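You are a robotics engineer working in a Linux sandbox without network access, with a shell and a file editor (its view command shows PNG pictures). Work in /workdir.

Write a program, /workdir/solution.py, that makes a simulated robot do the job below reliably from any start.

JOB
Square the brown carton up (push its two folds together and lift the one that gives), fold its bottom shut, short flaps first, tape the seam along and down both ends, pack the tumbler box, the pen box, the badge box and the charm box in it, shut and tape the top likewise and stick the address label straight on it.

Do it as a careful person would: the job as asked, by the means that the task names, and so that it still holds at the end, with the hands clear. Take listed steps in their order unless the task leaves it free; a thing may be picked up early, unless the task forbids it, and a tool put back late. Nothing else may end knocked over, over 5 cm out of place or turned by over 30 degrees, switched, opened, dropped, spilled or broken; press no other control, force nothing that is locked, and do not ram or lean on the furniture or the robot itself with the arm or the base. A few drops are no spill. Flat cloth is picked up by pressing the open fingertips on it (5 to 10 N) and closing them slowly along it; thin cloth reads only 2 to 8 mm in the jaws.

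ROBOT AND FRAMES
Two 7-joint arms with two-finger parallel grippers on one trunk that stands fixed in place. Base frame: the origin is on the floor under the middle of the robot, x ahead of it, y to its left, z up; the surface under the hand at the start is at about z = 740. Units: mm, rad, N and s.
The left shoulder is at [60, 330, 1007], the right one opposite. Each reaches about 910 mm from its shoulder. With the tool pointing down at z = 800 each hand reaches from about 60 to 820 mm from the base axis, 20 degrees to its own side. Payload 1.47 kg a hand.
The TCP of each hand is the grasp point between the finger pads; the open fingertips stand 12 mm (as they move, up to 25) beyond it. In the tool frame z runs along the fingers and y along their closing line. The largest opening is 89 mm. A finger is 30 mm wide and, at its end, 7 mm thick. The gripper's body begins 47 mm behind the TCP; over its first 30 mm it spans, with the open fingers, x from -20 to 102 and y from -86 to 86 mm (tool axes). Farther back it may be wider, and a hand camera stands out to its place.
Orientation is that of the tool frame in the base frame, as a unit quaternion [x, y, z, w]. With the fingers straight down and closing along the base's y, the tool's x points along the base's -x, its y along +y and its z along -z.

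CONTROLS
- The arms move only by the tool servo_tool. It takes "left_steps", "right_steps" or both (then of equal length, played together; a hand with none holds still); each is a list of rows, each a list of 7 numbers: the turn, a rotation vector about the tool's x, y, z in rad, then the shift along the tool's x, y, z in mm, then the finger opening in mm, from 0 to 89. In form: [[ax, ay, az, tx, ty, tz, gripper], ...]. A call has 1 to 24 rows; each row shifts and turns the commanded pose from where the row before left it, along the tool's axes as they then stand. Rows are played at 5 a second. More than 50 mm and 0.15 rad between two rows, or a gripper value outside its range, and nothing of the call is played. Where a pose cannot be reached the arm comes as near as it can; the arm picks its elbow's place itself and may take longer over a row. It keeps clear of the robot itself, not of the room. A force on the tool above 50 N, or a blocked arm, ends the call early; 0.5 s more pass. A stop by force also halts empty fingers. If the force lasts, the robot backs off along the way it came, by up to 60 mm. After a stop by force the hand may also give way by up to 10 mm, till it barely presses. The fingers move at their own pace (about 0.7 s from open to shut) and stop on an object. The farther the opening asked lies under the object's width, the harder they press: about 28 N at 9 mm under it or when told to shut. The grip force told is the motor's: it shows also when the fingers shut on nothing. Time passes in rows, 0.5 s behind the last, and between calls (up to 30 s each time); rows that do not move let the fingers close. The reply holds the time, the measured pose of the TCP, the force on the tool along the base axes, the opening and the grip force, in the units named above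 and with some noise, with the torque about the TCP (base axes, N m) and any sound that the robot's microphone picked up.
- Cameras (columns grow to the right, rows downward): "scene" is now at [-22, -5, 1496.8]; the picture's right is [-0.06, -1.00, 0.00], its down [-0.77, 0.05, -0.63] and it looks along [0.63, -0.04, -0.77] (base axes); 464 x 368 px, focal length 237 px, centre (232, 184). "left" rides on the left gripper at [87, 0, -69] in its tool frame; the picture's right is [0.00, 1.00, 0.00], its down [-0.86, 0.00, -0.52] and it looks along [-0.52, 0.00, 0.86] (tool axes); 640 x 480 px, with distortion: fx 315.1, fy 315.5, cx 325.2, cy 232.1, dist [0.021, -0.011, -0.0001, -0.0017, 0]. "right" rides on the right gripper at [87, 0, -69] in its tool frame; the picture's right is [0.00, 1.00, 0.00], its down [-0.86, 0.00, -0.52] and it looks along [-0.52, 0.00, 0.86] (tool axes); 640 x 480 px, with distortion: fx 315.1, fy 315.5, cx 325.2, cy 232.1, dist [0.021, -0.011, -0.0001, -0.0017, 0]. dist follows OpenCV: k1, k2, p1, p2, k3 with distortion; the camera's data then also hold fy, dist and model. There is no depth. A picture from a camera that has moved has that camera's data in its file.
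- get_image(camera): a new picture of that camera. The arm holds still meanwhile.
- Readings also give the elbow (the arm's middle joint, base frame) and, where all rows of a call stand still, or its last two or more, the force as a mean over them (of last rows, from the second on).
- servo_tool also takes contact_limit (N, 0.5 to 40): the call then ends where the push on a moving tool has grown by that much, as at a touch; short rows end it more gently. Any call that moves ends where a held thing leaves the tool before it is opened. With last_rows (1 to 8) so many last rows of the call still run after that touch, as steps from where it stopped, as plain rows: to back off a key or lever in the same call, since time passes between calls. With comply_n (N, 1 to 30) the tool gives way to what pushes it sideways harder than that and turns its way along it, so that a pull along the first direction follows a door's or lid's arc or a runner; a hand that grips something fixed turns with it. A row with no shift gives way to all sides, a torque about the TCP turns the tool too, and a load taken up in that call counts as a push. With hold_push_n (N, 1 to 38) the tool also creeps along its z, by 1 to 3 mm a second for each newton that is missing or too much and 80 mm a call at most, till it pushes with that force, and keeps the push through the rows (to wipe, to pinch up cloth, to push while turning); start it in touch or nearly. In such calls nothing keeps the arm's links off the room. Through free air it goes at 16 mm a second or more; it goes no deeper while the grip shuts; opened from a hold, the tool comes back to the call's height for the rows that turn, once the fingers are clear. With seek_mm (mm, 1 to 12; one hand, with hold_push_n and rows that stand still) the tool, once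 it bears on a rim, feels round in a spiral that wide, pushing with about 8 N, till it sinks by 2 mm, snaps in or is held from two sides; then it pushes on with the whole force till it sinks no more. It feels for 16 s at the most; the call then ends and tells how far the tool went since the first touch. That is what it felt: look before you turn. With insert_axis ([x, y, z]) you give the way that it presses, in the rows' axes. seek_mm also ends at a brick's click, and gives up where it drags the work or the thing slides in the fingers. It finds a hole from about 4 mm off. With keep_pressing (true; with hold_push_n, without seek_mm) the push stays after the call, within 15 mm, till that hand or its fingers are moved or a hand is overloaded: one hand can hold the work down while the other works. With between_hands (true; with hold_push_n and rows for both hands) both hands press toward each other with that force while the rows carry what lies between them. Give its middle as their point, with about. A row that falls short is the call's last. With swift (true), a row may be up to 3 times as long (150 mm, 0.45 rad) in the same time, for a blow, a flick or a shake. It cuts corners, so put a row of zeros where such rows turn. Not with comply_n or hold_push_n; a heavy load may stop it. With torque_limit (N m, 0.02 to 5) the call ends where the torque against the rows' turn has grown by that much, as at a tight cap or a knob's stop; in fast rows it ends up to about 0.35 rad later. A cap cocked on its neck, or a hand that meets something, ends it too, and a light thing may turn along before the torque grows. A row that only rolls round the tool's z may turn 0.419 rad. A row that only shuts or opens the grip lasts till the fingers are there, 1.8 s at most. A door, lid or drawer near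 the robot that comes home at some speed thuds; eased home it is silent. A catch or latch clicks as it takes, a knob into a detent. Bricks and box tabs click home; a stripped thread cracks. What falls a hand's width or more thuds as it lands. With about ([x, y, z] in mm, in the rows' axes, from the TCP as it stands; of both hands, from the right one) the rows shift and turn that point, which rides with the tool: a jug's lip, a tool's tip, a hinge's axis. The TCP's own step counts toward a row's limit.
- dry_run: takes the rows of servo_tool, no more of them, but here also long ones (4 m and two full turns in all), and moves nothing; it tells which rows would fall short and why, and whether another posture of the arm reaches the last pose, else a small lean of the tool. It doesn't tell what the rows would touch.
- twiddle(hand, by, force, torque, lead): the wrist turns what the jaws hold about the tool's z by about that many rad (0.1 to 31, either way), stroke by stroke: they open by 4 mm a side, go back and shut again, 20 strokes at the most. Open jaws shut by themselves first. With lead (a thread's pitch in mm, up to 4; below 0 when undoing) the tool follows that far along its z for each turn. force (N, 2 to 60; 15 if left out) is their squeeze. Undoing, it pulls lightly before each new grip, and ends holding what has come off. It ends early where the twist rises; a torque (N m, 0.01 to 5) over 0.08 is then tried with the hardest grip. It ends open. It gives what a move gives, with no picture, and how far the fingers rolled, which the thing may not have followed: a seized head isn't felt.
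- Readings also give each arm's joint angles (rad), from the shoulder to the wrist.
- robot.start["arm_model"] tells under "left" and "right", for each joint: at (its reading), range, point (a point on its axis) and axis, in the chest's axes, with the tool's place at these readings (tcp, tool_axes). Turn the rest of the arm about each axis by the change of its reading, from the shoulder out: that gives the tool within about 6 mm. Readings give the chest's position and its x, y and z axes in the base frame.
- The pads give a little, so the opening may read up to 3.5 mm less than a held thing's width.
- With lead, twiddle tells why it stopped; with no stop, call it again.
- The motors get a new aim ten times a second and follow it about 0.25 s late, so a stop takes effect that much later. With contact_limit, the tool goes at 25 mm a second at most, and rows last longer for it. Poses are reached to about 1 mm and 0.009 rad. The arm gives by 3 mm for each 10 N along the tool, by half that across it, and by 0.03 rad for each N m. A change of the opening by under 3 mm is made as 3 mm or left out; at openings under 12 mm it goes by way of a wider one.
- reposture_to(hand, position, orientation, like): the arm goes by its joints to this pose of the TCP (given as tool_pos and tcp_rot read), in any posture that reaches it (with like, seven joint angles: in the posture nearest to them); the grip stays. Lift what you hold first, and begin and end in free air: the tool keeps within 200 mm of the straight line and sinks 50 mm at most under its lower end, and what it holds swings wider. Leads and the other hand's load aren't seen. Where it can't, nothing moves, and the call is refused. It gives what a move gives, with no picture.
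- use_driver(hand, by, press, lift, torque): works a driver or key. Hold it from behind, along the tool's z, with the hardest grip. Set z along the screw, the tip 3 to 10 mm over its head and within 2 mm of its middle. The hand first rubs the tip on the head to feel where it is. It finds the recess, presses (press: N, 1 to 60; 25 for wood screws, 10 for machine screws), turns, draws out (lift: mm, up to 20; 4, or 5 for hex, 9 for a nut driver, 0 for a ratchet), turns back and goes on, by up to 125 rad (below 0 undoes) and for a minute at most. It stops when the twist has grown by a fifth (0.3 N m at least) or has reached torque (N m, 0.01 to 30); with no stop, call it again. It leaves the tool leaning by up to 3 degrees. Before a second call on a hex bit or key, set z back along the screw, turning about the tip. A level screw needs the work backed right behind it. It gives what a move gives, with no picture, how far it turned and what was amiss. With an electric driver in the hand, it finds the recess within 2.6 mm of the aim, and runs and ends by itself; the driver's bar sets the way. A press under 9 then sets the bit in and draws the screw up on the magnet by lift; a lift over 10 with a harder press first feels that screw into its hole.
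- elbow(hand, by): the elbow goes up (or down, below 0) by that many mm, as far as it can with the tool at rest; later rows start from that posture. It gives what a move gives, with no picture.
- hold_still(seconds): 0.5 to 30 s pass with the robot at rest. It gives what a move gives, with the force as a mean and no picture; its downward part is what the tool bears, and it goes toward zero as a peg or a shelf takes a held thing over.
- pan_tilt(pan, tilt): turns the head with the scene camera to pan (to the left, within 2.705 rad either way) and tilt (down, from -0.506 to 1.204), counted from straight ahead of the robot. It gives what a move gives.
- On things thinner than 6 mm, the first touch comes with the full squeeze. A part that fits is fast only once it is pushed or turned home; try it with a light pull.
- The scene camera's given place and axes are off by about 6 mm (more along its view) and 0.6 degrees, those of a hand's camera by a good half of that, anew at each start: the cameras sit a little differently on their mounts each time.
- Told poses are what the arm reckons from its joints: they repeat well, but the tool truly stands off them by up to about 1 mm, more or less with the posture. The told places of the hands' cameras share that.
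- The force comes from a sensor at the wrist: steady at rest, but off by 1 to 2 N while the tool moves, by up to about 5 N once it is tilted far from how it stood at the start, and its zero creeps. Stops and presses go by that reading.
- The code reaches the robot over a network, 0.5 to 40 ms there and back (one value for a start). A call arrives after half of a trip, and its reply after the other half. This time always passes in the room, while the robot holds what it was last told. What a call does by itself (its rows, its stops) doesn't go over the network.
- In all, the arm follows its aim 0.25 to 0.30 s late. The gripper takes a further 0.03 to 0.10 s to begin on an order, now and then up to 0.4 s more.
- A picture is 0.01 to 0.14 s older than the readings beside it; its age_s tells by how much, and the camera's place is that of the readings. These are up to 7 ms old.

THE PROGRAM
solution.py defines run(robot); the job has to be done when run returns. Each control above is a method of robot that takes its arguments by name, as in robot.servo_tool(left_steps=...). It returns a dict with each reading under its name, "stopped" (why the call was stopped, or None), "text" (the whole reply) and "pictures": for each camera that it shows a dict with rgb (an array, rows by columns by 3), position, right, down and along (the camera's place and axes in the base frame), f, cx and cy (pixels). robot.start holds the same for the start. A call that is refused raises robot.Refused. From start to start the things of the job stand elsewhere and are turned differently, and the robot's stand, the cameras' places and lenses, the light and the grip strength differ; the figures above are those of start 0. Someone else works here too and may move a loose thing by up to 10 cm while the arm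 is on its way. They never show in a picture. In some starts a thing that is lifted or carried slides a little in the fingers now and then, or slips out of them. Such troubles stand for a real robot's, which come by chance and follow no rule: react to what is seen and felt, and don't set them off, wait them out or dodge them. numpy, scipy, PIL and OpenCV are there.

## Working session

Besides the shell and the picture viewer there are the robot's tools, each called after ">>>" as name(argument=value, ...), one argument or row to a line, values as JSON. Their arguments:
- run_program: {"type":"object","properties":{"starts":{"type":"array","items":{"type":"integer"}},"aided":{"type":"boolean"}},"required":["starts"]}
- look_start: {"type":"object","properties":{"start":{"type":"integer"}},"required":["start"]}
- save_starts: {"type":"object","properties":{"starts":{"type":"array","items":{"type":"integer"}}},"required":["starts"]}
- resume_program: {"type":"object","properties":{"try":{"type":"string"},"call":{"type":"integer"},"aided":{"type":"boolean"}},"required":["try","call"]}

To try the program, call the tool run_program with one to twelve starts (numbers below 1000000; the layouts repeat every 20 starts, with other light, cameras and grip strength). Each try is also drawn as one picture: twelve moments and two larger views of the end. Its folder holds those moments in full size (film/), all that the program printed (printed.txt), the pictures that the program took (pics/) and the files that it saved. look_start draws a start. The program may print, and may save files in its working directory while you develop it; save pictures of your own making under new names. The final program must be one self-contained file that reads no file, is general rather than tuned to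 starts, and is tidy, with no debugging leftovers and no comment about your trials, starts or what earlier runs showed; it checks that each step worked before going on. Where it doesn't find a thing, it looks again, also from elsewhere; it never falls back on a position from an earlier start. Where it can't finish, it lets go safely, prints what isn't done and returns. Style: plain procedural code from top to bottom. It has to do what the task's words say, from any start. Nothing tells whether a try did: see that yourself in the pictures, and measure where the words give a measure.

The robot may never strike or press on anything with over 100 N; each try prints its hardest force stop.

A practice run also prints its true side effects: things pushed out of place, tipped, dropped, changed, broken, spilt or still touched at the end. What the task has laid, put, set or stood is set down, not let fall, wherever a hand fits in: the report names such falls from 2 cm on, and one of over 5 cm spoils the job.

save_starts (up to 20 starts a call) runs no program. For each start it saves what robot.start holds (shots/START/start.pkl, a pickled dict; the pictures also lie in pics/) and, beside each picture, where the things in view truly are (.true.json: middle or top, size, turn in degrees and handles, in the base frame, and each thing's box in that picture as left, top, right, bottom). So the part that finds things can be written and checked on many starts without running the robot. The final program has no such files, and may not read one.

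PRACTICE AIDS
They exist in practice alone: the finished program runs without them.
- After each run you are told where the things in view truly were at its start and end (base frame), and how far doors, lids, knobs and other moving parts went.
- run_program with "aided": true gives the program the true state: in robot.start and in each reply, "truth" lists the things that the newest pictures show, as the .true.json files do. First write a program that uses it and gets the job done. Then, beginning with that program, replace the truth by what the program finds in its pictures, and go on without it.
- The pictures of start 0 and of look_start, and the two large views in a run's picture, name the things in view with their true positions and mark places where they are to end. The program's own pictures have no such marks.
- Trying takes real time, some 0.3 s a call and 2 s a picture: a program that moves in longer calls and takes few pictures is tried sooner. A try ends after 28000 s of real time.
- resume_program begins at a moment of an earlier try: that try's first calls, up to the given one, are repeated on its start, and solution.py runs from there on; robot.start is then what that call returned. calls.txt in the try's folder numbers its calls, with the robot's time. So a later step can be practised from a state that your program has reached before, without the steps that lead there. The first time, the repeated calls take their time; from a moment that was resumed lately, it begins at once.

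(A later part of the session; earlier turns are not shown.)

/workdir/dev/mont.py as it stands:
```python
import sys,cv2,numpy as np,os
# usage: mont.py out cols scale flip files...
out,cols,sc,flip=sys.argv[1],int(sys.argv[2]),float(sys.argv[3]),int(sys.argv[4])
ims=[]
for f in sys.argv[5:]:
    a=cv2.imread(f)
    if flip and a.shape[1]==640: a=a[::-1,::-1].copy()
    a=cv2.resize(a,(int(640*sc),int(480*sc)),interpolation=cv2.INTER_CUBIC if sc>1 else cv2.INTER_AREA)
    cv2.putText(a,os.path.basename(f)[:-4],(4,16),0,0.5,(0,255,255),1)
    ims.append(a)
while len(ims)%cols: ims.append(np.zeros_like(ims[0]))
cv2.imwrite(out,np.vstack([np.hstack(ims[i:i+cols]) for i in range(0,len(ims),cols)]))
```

>>> run_program(
  starts=[10,11],
  aided=true,
)

```text
start 10: the program ran to its end; ended at 1125 s after 545 calls; force stops 0; side effects: none; picture: runs/044_start10/film.png
truly, at the start (base frame, mm): brown carton middle [500.0, -134.0, 742.0], turned -100.0 degrees; tumbler box middle [620.0, 163.0, 768.0], turned -74.0 degrees; brown carton inside top [456.0, -126.0, 828.0], turned -100.0 degrees; pen box middle [493.0, 39.0, 752.0], turned 174.0 degrees; badge box middle [476.0, 167.0, 755.0], turned 29.0 degrees; charm box middle [406.0, 255.0, 752.0], turned 162.0 degrees; address label middle [740.0, 105.0, 830.0], turned -107.0 degrees; brown carton front bottom flap middle [407.0, -118.0, 742.0], turned to 0.0 degrees (shut 90.0, open 0.0); brown carton left bottom flap middle [417.0, -84.0, 749.0], turned to 0.0 degrees (shut 90.0, open 0.0); brown carton left wall middle [505.0, -99.0, 749.0], turned to 2.0 degrees (shut 90.0, open 0.0); brown carton back bottom flap middle [378.0, -285.0, 752.0], turned to 0.0 degrees (shut 90.0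, open 0.0); brown carton back wall middle [471.0, -301.0, 752.0], turned to 178.0 degrees (shut 90.0, open 0.0); brown carton left top flap middle [594.0, -114.0, 749.0], turned to 0.0 degrees (shut 90.0, open 0.0); brown carton front top flap middle [592.0, -150.0, 742.0], turned to 0.0 degrees (shut 90.0, open 0.0); brown carton back top flap middle [563.0, -317.0, 752.0], turned to 0.0 degrees (shut 90.0, open 0.0); label block middle [740.0, 105.0, 785.0], turned -107.0 degrees
truly, at the end (base frame, mm): brown carton middle [578.0, -196.0, 792.0], turned -61.0 degrees; address label middle [532.0, -218.0, 845.0], turned -151.0 degrees; blue tape gun middle [593.0, -531.0, 769.0], turned 22.0 degrees; brown carton back wall middle [426.0, -280.0, 792.0], turned to 90.4 degrees (shut 90.0, open 0.0); brown carton back top flap middle [464.0, -259.0, 843.0], turned to 90.2 degrees (shut 90.0, open 0.0)
truly, parts that move: brown carton front bottom flap turns from 90 (shut) to 0 (open) degrees: 0 at the start, 0 to 90.3 on the way, 90 at the end; brown carton left bottom flap turns from 90 (shut) to 0 (open) degrees: 0 at the start, 0 to 103.7 on the way, 89.7 at the end; brown carton left wall turns from 90 (shut) to 0 (open) degrees: 2 at the start, 2 to 131 on the way, 89.6 at the end; brown carton back bottom flap turns from 90 (shut) to 0 (open) degrees: 0 at the start, 0 to 90.3 on the way, 90 at the end; brown carton back wall turns from 90 (shut) to 0 (open) degrees: 178 at the start, 49 to 178 on the way, 90.4 at the end; brown carton left top flap turns from 90 (shut) to 0 (open) degrees: 0 at the start, 0 to 103.3 on the way, 89.9 at the end; brown carton front top flap turns from 90 (shut) to 0 (open) degrees: 0 at the start, 0 to 90.3 on the way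, 90.2 at the end; brown carton back top flap turns from 90 (shut) to 0 (open) degrees: 0 at the start, 0 to 90.3 on the way, 90.2 at the end
The carton is packed, taped and labelled.

start 11: the program ran to its end; ended at 756 s after 338 calls; force stops 0; side effects: none; picture: runs/044_start11/film.png
truly, at the start (base frame, mm): brown carton middle [390.0, -160.0, 742.0], turned -90.0 degrees; tumbler box middle [427.0, 280.0, 768.0], turned -162.0 degrees; brown carton inside top [345.0, -160.0, 828.0], turned -90.0 degrees; pen box middle [464.0, 106.0, 752.0], turned -88.0 degrees; badge box middle [567.0, 193.0, 755.0], turned -131.0 degrees; charm box middle [281.0, 111.0, 752.0], turned 7.0 degrees; address label middle [600.0, 75.0, 830.0], turned -90.0 degrees; label block middle [600.0, 75.0, 785.0], turned -90.0 degrees; brown carton left wall middle [390.0, -125.0, 749.0], turned to 2.0 degrees (shut 90.0, open 0.0); brown carton back wall middle [390.0, -330.0, 752.0], turned to 178.0 degrees (shut 90.0, open 0.0); brown carton front top flap middle [484.0, -160.0, 742.0], turned to 0.0 degrees (shut 90.0, open 0.0); brown carton left top flap middle [480.0, -125.0, 749.0], turned to 0.0 degrees (shut 90.0, open 0.0); brown carton back top flap middle [484.0, -330.0, 752.0], turned to 0.0 degrees (shut 90.0, open 0.0); brown carton left bottom flap middle [300.0, -125.0, 749.0], turned to 0.0 degrees (shut 90.0, open 0.0); brown carton front bottom flap middle [296.0, -160.0, 742.0], turned to 0.0 degrees (shut 90.0, open 0.0); brown carton back bottom flap middle [296.0, -330.0, 752.0], turned to 0.0 degrees (shut 90.0, open 0.0)
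truly, at the end (base frame, mm): brown carton middle [546.0, -187.0, 792.0], turned -61.0 degrees; tumbler box middle [437.0, -286.0, 775.0], turned -60.0 degrees; pen box middle [495.0, -251.0, 759.0], turned 120.0 degrees; badge box middle [431.0, -158.0, 762.0], turned 30.0 degrees; charm box middle [436.0, -164.0, 789.0], turned -60.0 degrees; address label middle [600.0, 75.0, 830.0], turned -90.0 degrees; blue tape gun middle [428.0, -593.0, 769.0], turned 10.0 degrees; brown carton back top flap middle [395.0, -273.0, 886.0], turned to 0.8 degrees (shut 90.0, open 0.0); brown carton right top flap middle [522.0, -322.0, 879.0], turned to 21.9 degrees (shut 90.0, open 0.0); brown carton back wall middle [395.0, -273.0, 792.0], turned to 90.4 degrees (shut 90.0, open 0.0); brown carton right wall middle [530.0, -336.0, 792.0], turned to 89.6 degrees (shut 90.0, open 0.0); brown carton right bottom flap middle [509.0, -298.0, 746.0], turned to 89.8 degrees (shut 90.0, open 0.0); brown carton back bottom flap middle [433.0, -252.0, 742.0], turned to 90.1 degrees (shut 90.0, open 0.0)
truly, parts that move: brown carton left wall turns from 90 (shut) to 0 (open) degrees: 2 at the start, 2 to 131 on the way, 89.6 at the end; brown carton back wall turns from 90 (shut) to 0 (open) degrees: 178 at the start, 49 to 178 on the way, 90.4 at the end; brown carton front top flap turns from 90 (shut) to 0 (open) degrees: 0 at the start, -0.1 to 1.2 on the way, -0.1 at the end; brown carton left top flap turns from 90 (shut) to 0 (open) degrees: 0 at the start, 0 to 42.8 on the way, 19.5 at the end; brown carton back top flap turns from 90 (shut) to 0 (open) degrees: 0 at the start, 0 to 1.8 on the way, 0.8 at the end; brown carton left bottom flap turns from 90 (shut) to 0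 (open) degrees: 0 at the start, 0 to 107.8 on the way, 89.8 at the end; brown carton front bottom flap turns from 90 (shut) to 0 (open) degrees: 0 at the start, 0 to 90.3 on the way, 90.1 at the end; brown carton back bottom flap turns from 90 (shut) to 0 (open) degrees: 0 at the start, 0 to 90.3 on the way, 90.1 at the end
Stopped: the short flaps would not go down. Not done: folding the top, taping the top, sticking the label on.
```

View /workdir/runs/044_start10/film.png

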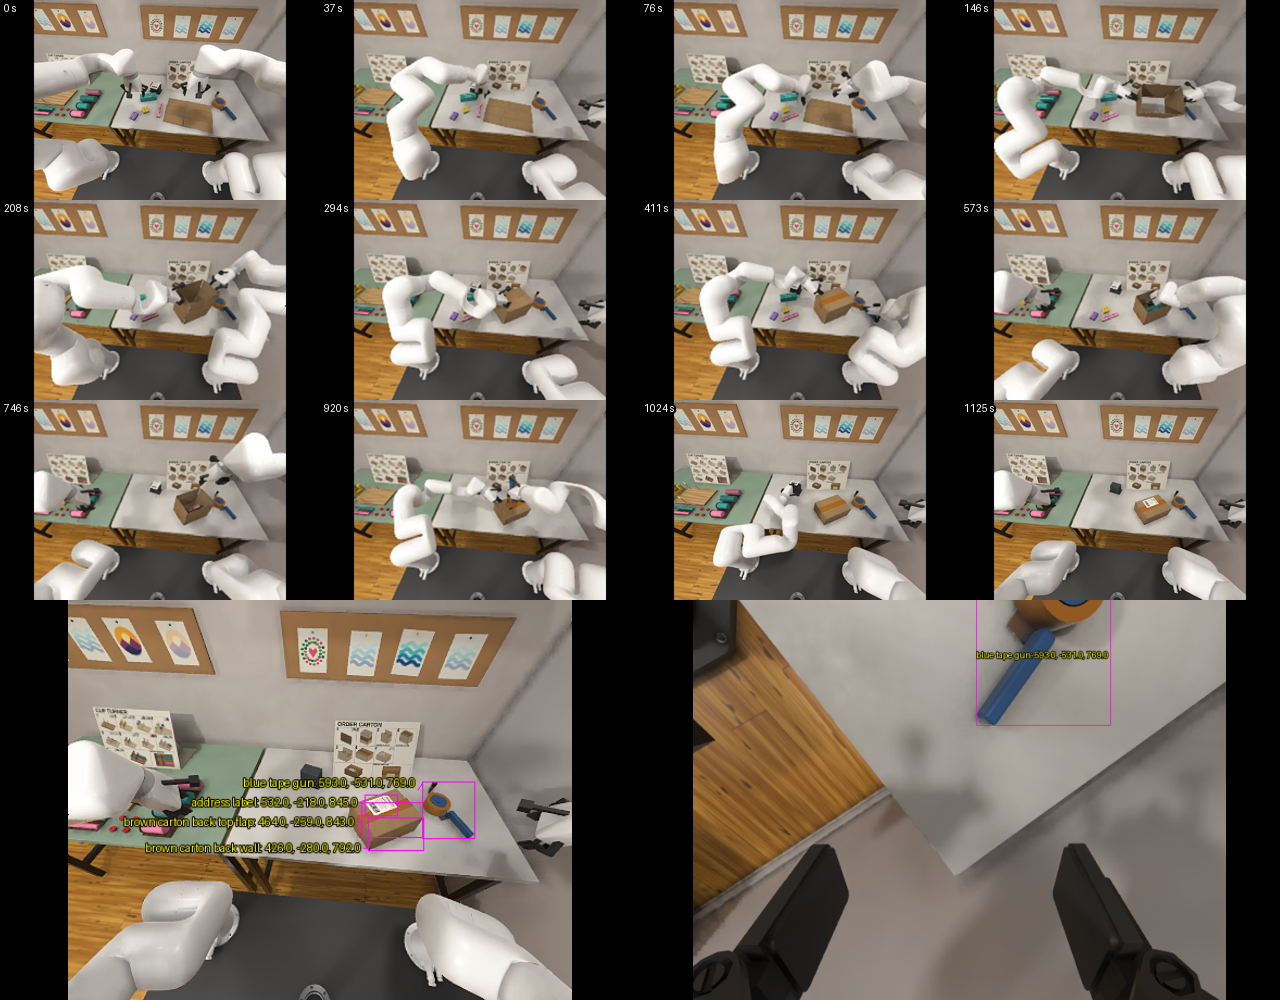

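```bash
cd /workdir/runs/044_start10; ls | tr '\n' ' '; echo; n=$(grep -n "== stick_label" log.txt | cut -d: -f1); tail -n +$n log.txt | cut -c1-220 | grep -v "bear_down\|back_off<rub" | head -70
```

```text
at0032_survey.pkl at0033_choose_work_place.pkl at0129_square_up.pkl at0193_stand_carton.pkl at0282_fold_flaps.pkl at0439_tape_seam.pkl at0490_flip_carton.pkl at0567_pack.pkl at0665_pack.pkl at0700_pack.pkl at0743_pack.pkl at0746_pack_boxes.pkl at0828_fold_flaps.pkl at0989_tape_seam.pkl at1118_stick_label.pkl calls.txt film film.png log.txt pics printed.txt s1024_wrapped_left.png s1024_wrapped_scene.png s1036_wrapped_left.png s1036_wrapped_scene.png solution.py v01.json v01.png v02.json v02.png v03.json v03.png v04.json v04.png v05.json v05.png v06.json v06.png v07.json v07.png v08.json v08.png v09.json v09.png v10.json v10.png v11.json v11.png v12.json v12.png v13.json v13.png v14.json v14.png v15.json v15.png v16.json v16.png v17.json v17.png v18.json v18.png v19.json v19.png v20.json v20.png v21.json v21.png v22.json v22.png v23.json v23.png v24.json v24.png v25.json v25.png v26.json v26.png v27.json v27.png v28.json v28.png v29.json v29.png v30.json v30.png v31.json v31.png v32.json v32.png v33.json v33.png v34.json v34.png v35.json v35.png v36.json v36.png v37.json v37.png v38.json v38.png v39.json v39.png v40.json v40.png v41.json v41.png v42.json v42.png v43.json v43.png v44.json v44.png v45.json v45.png 
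989 == stick_label
989 == take_label
991 change_posture<change_posture l [ 440   20 1008] F[-1.2  1.  -0.4] w88.7  
996 change_posture<change_posture l [622 147 975] F[-0.1 -0.4 -0.5] w88.7  
996 POSTURE left [-1.1  1.5  1.3  2.5 -0.8  0.3 -1. ] [ 0.3  0.1 -0.   2.4  0.  -0.2 -0. ] 
996 SPOT v41 label block [ 551.6 -209.8] 29.3 form 0 UNCLEAR true [740.0, 105.0, 785.0] -107.0
999 travel<look r [ 457 -233  993] F[-0.2  0.1  0.7] w88.7  
999 SPOT v42 label block [740.3 105.5] -16.5 form 0 UNCLEAR true [740.0, 105.0, 785.0] -107.0
1003 travel<park r [ 330 -581 1020] F[ 0.  -0.3  0.6] w88.7  
1004 change_posture<change_posture l [ 623  148 1010] F[-0.4  0.4  0.3] w88.7  
1009 change_posture<change_posture l [635  41 976] F[ 0.2 -0.1  0. ] w88.7  
1009 POSTURE left [ 0.4  0.1 -0.   2.4  0.  -0.2 -0. ] [ 0.8  0.4 -0.1  1.7 -1.   1.   1.8] 
1009 SPOT v43 label block [737.4 107.6] 162.7 form 0 clear true [740.0, 105.0, 785.0] -107.0
1010 change_posture<change_posture l [ 635   40 1010] F[0.3 0.2 0. ] w88.7  
1016 change_posture<change_posture l [626 143 830] F[-0.7  0.9  0.5] w24.5  
1016 POSTURE left [ 0.8  0.4 -0.1  1.7 -1.   1.   1.8] [-1.8 -1.8  2.   2.2  0.5 -1.3 -0.2] 
1020 take_label<stick_label l [673 128 830] F[-0.7  0.6  0.5] w24.5  
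1021 set_jaws<take_label l [673 128 830] F[-3.   0.9  2. ] w0.3  
1024 take_label<stick_label l [673 128 879] F[-0.3  0.8  0.4] w0.3  
1024 TRUTH wrapped {'name': 'address label', 'centre': [738.0, 106.0, 867.0], 'size': [76.0, 114.0, 0.0], 'yaw': -107.0, 'tilt': 17, 'foot_top_z': [853.0, 880.0]}
1024 TRUTH wrapped {'name': 'label block', 'centre': [740.0, 105.0, 785.0], 'size': [120.0, 80.0, 90.0], 'yaw': -107.0, 'tilt': 0, 'foot_top_z': [740.0, 830.0]}
1024 TRUTH wrapped {'name': 'address label', 'centre': [738.0, 106.0, 867.0], 'size': [76.0, 114.0, 0.0], 'yaw': -107.0, 'tilt': 17, 'foot_top_z': [854.0, 880.0]}
1024 TRUTH wrapped {'name': 'label block', 'centre': [740.0, 105.0, 785.0], 'size': [120.0, 80.0, 90.0], 'yaw': -107.0, 'tilt': 0, 'foot_top_z': [740.0, 830.0]}
1024 == lay_label -1
1027 travel<lay_label l [ 504 -163  959] F[-0.7  0.8 -0.2] w0.3  
1030 lay_label<stick_label l [ 504 -163  877] F[-0.6  1.   3.1] w0.3  
1031 lay_label<stick_label l [ 504 -164  878] F[-0.6  0.7  0. ] w9.9  
1034 lay_label<stick_label l [ 481 -120  878] F[-0.9  0.7 -0.1] w9.9  
1035 back_off<lay_label l [ 480 -120  958] F[-0.7  0.8 -0.3] w9.9  
1036 back_off<lay_label l [ 480 -120  958] F[-0.8  0.7 -0.3] w9.9  
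1036 TRUTH wrapped {'name': 'address label', 'centre': [531.0, -218.0, 845.0], 'size': [76.0, 114.0, 0.0], 'yaw': -151.0, 'tilt': 0, 'foot_top_z': [845.0, 846.0]}
1036 TRUTH wrapped {'name': 'label block', 'centre': [740.0, 105.0, 785.0], 'size': [120.0, 80.0, 90.0], 'yaw': -107.0, 'tilt': 0, 'foot_top_z': [740.0, 830.0]}
1036 TRUTH wrapped {'name': 'address label', 'centre': [531.0, -218.0, 845.0], 'size': [76.0, 114.0, 0.0], 'yaw': -151.0, 'tilt': 0, 'foot_top_z': [845.0, 846.0]}
1036 TRUTH wrapped {'name': 'label block', 'centre': [740.0, 105.0, 785.0], 'size': [120.0, 80.0, 90.0], 'yaw': -107.0, 'tilt': 0, 'foot_top_z': [740.0, 830.0]}
1041 travel<park l [ 332  460 1020] F[ 0.   0.3 -0.2] w9.9  
1044 travel<look r [ 448 -247 1027] F[ 0.1 -0.5  0.6] w88.7  
1044 LABEL v44 {'at': array([ 531.6, -220.1,  740. ]), 'turn': np.float64(118.78448106037862), 'shape': 0, 'sum': 11827.886249195784, 'whole': np.True_, 'seen': np.float32(0.99851584)} {'name': 'address label', 'centre':
1044 == rub_label
1046 travel<park r [ 331 -581 1020] F[ 0.  -0.3  0.7] w88.7  
1053 change_posture<change_posture l [ 526 -211  889] F[-0.2  0.6 -0.6] w13.9  
1053 POSTURE left [-1.9 -0.7  0.8  2.3 -2.3 -1.3  0.6] [ 0.6  0.7  0.3  1.5 -0.1  0.6 -0.2] 
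1054 rub_label<stick_label l [ 526 -211  889] F[-0.9  0.5 -0.2] w13.9  
1059 rub_label<stick_label l [ 538 -232  890] F[-0.4  0.6 -0.6] w13.9  
1064 rub_label<stick_label l [ 549 -253  890] F[-0.4  0.6  0.1] w13.9  
1070 rub_label<stick_label l [ 514 -191  890] F[-0.6  0.5 -0.3] w13.9  
1075 rub_label<stick_label l [ 503 -170  889] F[-0.7  0.7 -0.2] w13.9  
1080 rub_label<stick_label l [ 526 -213  887] F[-0.6  0.8 -0.2] w49.9  
1085 rub_label<stick_label l [ 538 -234  887] F[-0.6  0.8 -0.1] w49.9  
1091 rub_label<stick_label l [ 550 -254  889] F[-0.6  0.7 -0.2] w49.9  
1097 rub_label<stick_label l [ 515 -192  888] F[-0.2  0.5 -0.1] w49.9  
1103 rub_label<stick_label l [ 504 -171  888] F[-0.1  0.5  0.2] w49.9  
1114 travel<park l [ 332  460 1020] F[0.2 0.5 0. ] w49.9  
1117 travel<look r [ 448 -248 1026] F[ 0.1 -0.3  0.6] w88.7  
1117 LABEL v45 {'at': array([ 531.2, -220.4,  740. ]), 'turn': np.float64(118.78448106037862), 'shape': 0, 'sum': 11929.099771542475, 'whole': np.True_, 'seen': np.float32(0.9976288)} {'name': 'address label', 'centre': 
1118 == let_go
1119 back_off<let_go l [ 333  460 1020] F[-0.2  0.4 -0.1] w49.9  
1120 back_off<let_go l [ 333  460 1020] F[-0.2  0.4  0.2] w49.9  
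1121 travel<park l [ 333  460 1020] F[-0.1  0.3  0. ] w49.9  
1122 back_off<let_go r [ 448 -248 1026] F[ 0.1 -0.3  0.5] w88.7  
1122 back_off<let_go r [ 448 -248 1026] F[ 0.1 -0.4  0.5] w88.7  
1126 travel<park r [ 331 -580 1020] F[ 0.  -0.1  0.5] w88.7  
```

```bash
cd /workdir/runs/044_start11; n=$(grep -n "== pack charm" log.txt | cut -d: -f1); tail -n +$n log.txt | cut -c1-220 | tail -40
```

```text
696 SPOT v31 charm box [280.2 110.2] 6.8 form 0 clear true [281.0, 111.0, 752.0] 7.0
698 seize<carry r [295 112 805] F[ 0.3  0.  -0.2] w70.0  
701 seize<carry r [286 112 770] F[ 0.1  0.  -0.1] w70.0  
703 set_jaws<seize r [286 112 769] F[0.3 0.  0.2] w46.8  
704 seize<carry r [291 113 788] F[ 0.3  0.2 -0.4] w46.8  
705 seize<carry r [314 115 875] F[ 0.3  0.  -0.2] w46.8  
705    -> seize True
708 travel<carry r [ 438 -169  989] F[ 0.1  0.3 -0.3] w46.8  
708 == lower right
716 lower<carry r [ 438 -170  818] F[ 0.4  0.2 -0.3] w46.8  
718 lower<carry r [ 438 -170  806] F[ 0.4 -0.1  0.5] w46.8  STOP stopped in row 11 (right hand): the force on the tool changed by as much as was asked; the commanded pose now 
718    -> lower -0.7
720 set_jaws<release r [ 438 -170  806] F[0.2 0.1 0. ] w56.8  
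723 back_off<carry r [ 438 -170 1030] F[ 0.3  0.1 -0.3] w56.8  
724 back_off<carry r [ 438 -169 1029] F[ 0.4  0.  -0.1] w56.8  
724 == inside charm box
727 travel<look r [ 422 -241 1088] F[ 0.3  0.1 -0.3] w88.7  
727    -> inside True
729 travel<look r [ 422 -241 1139] F[ 0.4  0.2 -0.3] w88.7  
729 SPOT v33 carton [ 468.4 -231. ] 119.9 form 0 clear true [ 470.  -231.5  792. ] 120.0 kbf=90 ktf=1 kw=90 ftf=-0 lbf=90 ltf=-0 lw=90 rtf=0 rw=90
730 == fold_flaps 845.5
730 == fold_short_flaps 845.5
735 change_posture<change_posture l [382 -79 910] F[-1.5  0.9  0.1] w50.0  
735 POSTURE left [ 0.9 -1.6 -0.7  2.6 -1.   1.7 -0.6] [ 2.9 -0.2 -2.1  2.6 -0.3 -0.4 -0. ] 
739 travel<bring_both r [ 556 -382  910] F[ 0.4  0.3 -0.2] w49.6  
740 fold_short_flaps<fold_flaps l [393 -96 910] F[-1.7  1.   0.3] w50.0 r [ 545 -366  910] F[ 0.2 -0.3  0. ] w49.6  
743 fold_short_flaps<fold_flaps l [ 418 -144  898] F[-2.9  2.5  2.5] w50.0 r [ 517 -315  896] F[ 1.5 -4.   2.9] w50.0  STOP the left arm fell short
743    joints [[3.06, -1.07, -1.6, 2.04, 1.28, -0.89, -1.96], [1.92, -0.96, -1.83, 1.78, -0.24, 1.43, -1.9]] [array([ 428.1, -160.7,  868.5]), array([ 508.8, -301.3,  868.5])] 97]
744 fold_short_flaps<fold_flaps l [ 418 -144  898] F[-3.7  2.2  2.8] w50.0 r [ 517 -314  895] F[ 1.5 -2.3  3.6] w50.3  
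745 fold_short_flaps<fold_flaps l [378 -71 964] F[-1.5  1.   0.1] w50.0 r [ 556 -384  962] F[ 0.3  0.1 -0.1] w49.6  
745 RAISED fold_short_flaps RuntimeError('the short flaps would not go down') 
745 RAISED fold_flaps RuntimeError('the short flaps would not go down') 
745 == let_go
746 back_off<let_go l [ 377  -70 1020] F[-1.7  0.8  0.1] w50.0  
747 back_off<let_go l [ 377  -70 1020] F[-1.6  0.9  0. ] w50.0  
752 change_posture<change_posture l [ 330  460 1020] F[-1.8  0.5 -0.8] w50.0  
752 POSTURE left [ 2.8 -1.  -1.2  2.2  1.6 -1.  -2.1] [ 0.5 -1.3 -0.7  2.7 -0.7  1.3 -0.9] 
753 back_off<let_go r [ 556 -384 1018] F[ 0.2 -0.1  0. ] w49.6  
754 back_off<let_go r [ 556 -384 1018] F[ 0.4  0.  -0.3] w49.6  
756 travel<park r [ 327 -576 1018] F[ 0.2  0.1 -0.2] w49.6  
```

```bash
cd /workdir/runs; ls 044_start10/pics | wc -l; for d in 044_start10 044_start11; do echo $d; ls -l --time-style=+%H:%M:%S $d/*.pkl $d/solution.py $d/film.png| awk '{print $6,$7}'; done; for d in 038_*; do ls -l --time-style=+%H:%M:%S $d/v01.png $d/log.txt $d/film.png | awk '{printf "%s %s  ", $6,$7}'; echo; done; nproc; head -5 044_start10/calls.txt
```

```text
104
044_start10
22:29:10 044_start10/at0032_survey.pkl
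22:29:14 044_start10/at0033_choose_work_place.pkl
22:34:35 044_start10/at0129_square_up.pkl
22:37:53 044_start10/at0193_stand_carton.pkl
22:42:55 044_start10/at0282_fold_flaps.pkl
23:02:04 044_start10/at0439_tape_seam.pkl
23:06:48 044_start10/at0490_flip_carton.pkl
23:13:12 044_start10/at0567_pack.pkl
23:21:50 044_start10/at0665_pack.pkl
23:24:48 044_start10/at0700_pack.pkl
23:28:25 044_start10/at0743_pack.pkl
23:28:36 044_start10/at0746_pack_boxes.pkl
23:35:07 044_start10/at0828_fold_flaps.pkl
23:47:56 044_start10/at0989_tape_seam.pkl
23:55:37 044_start10/at1118_stick_label.pkl
00:00:00 044_start10/film.png
22:27:46 044_start10/solution.py
044_start11
22:28:57 044_start11/at0028_survey.pkl
22:29:02 044_start11/at0030_choose_work_place.pkl
22:32:12 044_start11/at0088_square_up.pkl
22:35:47 044_start11/at0150_stand_carton.pkl
22:40:28 044_start11/at0238_fold_flaps.pkl
22:58:35 044_start11/at0394_tape_seam.pkl
23:03:16 044_start11/at0443_flip_carton.pkl
23:09:04 044_start11/at0512_pack.pkl
23:17:18 044_start11/at0605_pack.pkl
23:24:45 044_start11/at0693_pack.pkl
23:27:32 044_start11/at0728_pack.pkl
23:27:42 044_start11/at0730_pack_boxes.pkl
00:00:00 044_start11/film.png
22:27:45 044_start11/solution.py
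00:00:00 038_start1/film.png  18:07:08 038_start1/log.txt  17:28:32 038_start1/v01.png  
00:00:00 038_start12/film.png  18:55:43 038_start12/log.txt  17:27:45 038_start12/v01.png  
00:00:00 038_start14/film.png  18:36:30 038_start14/log.txt  17:28:31 038_start14/v01.png  
00:00:00 038_start4/film.png  17:58:35 038_start4/log.txt  17:27:30 038_start4/v01.png  
00:00:00 038_start5/film.png  17:30:58 038_start5/log.txt  17:27:31 038_start5/v01.png  
00:00:00 038_start9/film.png  17:29:10 038_start9/log.txt  17:27:46 038_start9/v01.png  
2
1 3.9 s servo_tool
2 7.7 s servo_tool
3 7.7 s get_image
4 12.6 s servo_tool
5 12.6 s get_image
```

```bash
cd /workdir/runs/044_start10; grep -n "SPOT\|tape_share\|LABEL" log.txt | cut -c1-90 | tail -22; cd ../../dev; python3 mont.py ../tmp/m.png 3 0.7 0 ../runs/044_start10/v{38,39,40,41,42,45}.png
```

```text
316:595 SPOT v25 pen box [408. 117.] 120.5 form 0 UNCLEAR true [412.0, 117.0, 752.0] -60.0
332:621 SPOT v26 pen box [470.3  61.4] 0.4 form 0 clear true [469.0, 59.0, 752.0] -180.0
337:629 SPOT v27 pen box [471.1  56.5] 0.0 form 0 clear true [469.0, 59.0, 752.0] -180.0
359:668 SPOT v29 badge box [475.8 164.3] 29.1 form 0 clear true [476.0, 167.0, 755.0] 29.0
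382:706 SPOT v31 charm box [409.1 254.5] -17.8 form 0 clear true [406.0, 255.0, 752.0] 162
403:744 SPOT v33 carton [ 495.6 -234.3] 119.1 form 0 clear true [ 497.  -231.5  792. ] 119
429:826 SPOT v34 carton [ 497.1 -234.7] 118.9 form 0 clear true [ 497.5 -232.5  792. ] 119
445:850 SPOT v35 gun [ 590.2 -533.4] 22.5 form 0 clear 
448:856 SPOT v36 gun [ 585.6 -533.4] 382.5 form 0 UNCLEAR 
529:973 SPOT v37 gun [ 595.4 -534.4] 23.1 form 0 clear true [593.0, -531.0, 769.0] 22.0
533:981 SPOT v38 carton [ 498.9 -237.5] 118.8 form 0 clear true [ 500.  -235.5  792. ] 119
534:981 == tape_share
535:981    -> tape_share 1.0
537:985 == tape_share
538:985    -> tape_share 1.0
540:988 == tape_share
541:988    -> tape_share 1.0
548:996 SPOT v41 label block [ 551.6 -209.8] 29.3 form 0 UNCLEAR true [740.0, 105.0, 785.0
550:999 SPOT v42 label block [740.3 105.5] -16.5 form 0 UNCLEAR true [740.0, 105.0, 785.0]
555:1009 SPOT v43 label block [737.4 107.6] 162.7 form 0 clear true [740.0, 105.0, 785.0] 
579:1044 LABEL v44 {'at': array([ 531.6, -220.1,  740. ]), 'turn': np.float64(118.78448106
664:1117 LABEL v45 {'at': array([ 531.2, -220.4,  740. ]), 'turn': np.float64(118.78448106
```

```bash
cd /workdir/runs; for d in 038_start1 038_start4 038_start12 038_start14 042_start2 042_start8; do echo $d; ls -l --time-style=+%H:%M:%S $d/*.pkl | awk '{n=split($7,a,"/"); printf "%s %s | ", $6,substr(a[n],3,14)}'; echo; done; free -g; cat /sys/fs/cgroup/cpu.max 2>/dev/null; ps aux | head -20
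```

```text
038_start1
17:31:05 0050_survey.pk | 17:31:11 0052_choose_wo | 17:41:51 0196_square_up | 17:45:57 0258_stand_car | 17:52:30 0349_fold_flap | 
038_start4
17:28:57 0028_survey.pk | 17:29:04 0030_choose_wo | 17:34:30 0094_square_up | 17:39:42 0163_stand_car | 17:45:49 0252_fold_flap | 
038_start12
17:29:08 0031_survey.pk | 17:29:15 0033_choose_wo | 17:37:07 0130_square_up | 17:42:30 0207_stand_car | 17:49:11 0295_fold_flap | 18:36:21 0741_tape_seam | 18:39:56 0789_flip_cart | 18:43:36 0858_pack.pkl | 18:47:29 0914_pack.pkl | 18:49:36 0950_pack.pkl | 
038_start14
17:29:48 0030_survey.pk | 17:29:55 0032_choose_wo | 17:39:36 0157_square_up | 17:43:46 0230_stand_car | 17:50:07 0317_fold_flap | 18:09:46 0497_tape_seam | 18:13:56 0556_flip_cart | 18:19:57 0642_pack.pkl | 18:23:49 0695_pack.pkl | 18:27:20 0750_pack.pkl | 18:31:22 0826_pack.pkl | 
042_start2
20:37:37 0030_survey.pk | 20:37:42 0031_choose_wo | 20:41:03 0088_square_up | 20:44:19 0157_stand_car | 20:48:38 0245_fold_flap | 
042_start8
20:37:33 0029_survey.pk | 20:37:38 0031_choose_wo | 20:42:19 0122_square_up | 20:45:12 0181_stand_car | 20:49:30 0270_fold_flap | 
               total        used        free      shared  buff/cache   available
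Mem:               3           0           3           0           0           3
Swap:              0           0           0
USER       PID %CPU %MEM    VSZ   RSS TTY      STAT START   TIME COMMAND
root         1  0.2  0.3  67056 14044 ?        S<Ll 09:33   1:58 /process_api --firecracker-init --addr 0.0.0.0:2024 --max-ws-buffer-size 32768 --block-local-connections --log-vsock-port 5002 --control-vsock-port 5001 --listen-vsock-port 2024 --tcp-readiness-only --auth-required
root         2  0.0  0.0      0     0 ?        S    09:33   0:00 [kthreadd]
root         3  0.0  0.0      0     0 ?        S    09:33   0:00 [pool_workqueue_release]
root         4  0.0  0.0      0     0 ?        I<   09:33   0:00 [kworker/R-rcu_gp]
root         5  0.0  0.0      0     0 ?        I<   09:33   0:00 [kworker/R-sync_wq]
root         6  0.0  0.0      0     0 ?        I<   09:33   0:00 [kworker/R-kvfree_rcu_reclaim]
root         7  0.0  0.0      0     0 ?        I<   09:33   0:00 [kworker/R-slub_flushwq]
root         8  0.0  0.0      0     0 ?        I<   09:33   0:00 [kworker/R-netns]
root        10  0.0  0.0      0     0 ?        I<   09:33   0:00 [kworker/0:0H-kblockd]
root        13  0.0  0.0      0     0 ?        I<   09:33   0:00 [kworker/R-mm_percpu_wq]
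root        14  0.0  0.0      0     0 ?        S    09:33   0:00 [ksoftirqd/0]
root        15  0.0  0.0      0     0 ?        I    09:33   0:03 [rcu_preempt]
root        16  0.0  0.0      0     0 ?        S    09:33   0:00 [rcu_exp_par_gp_kthread_worker/0]
root        17  0.0  0.0      0     0 ?        S    09:33   0:00 [rcu_exp_gp_kthread_worker]
root        18  0.0  0.0      0     0 ?        S    09:33   0:00 [migration/0]
root        19  0.0  0.0      0     0 ?        I<   09:33   0:00 [kworker/R-vmap_drain]
root        20  0.0  0.0      0     0 ?        I<   09:33   0:00 [kworker/R-vmap_drain_helpers]
root        21  0.0  0.0      0     0 ?        S    09:33   0:00 [cpuhp/0]
root        22  0.0  0.0      0     0 ?        S    09:33   0:00 [cpuhp/1]
```

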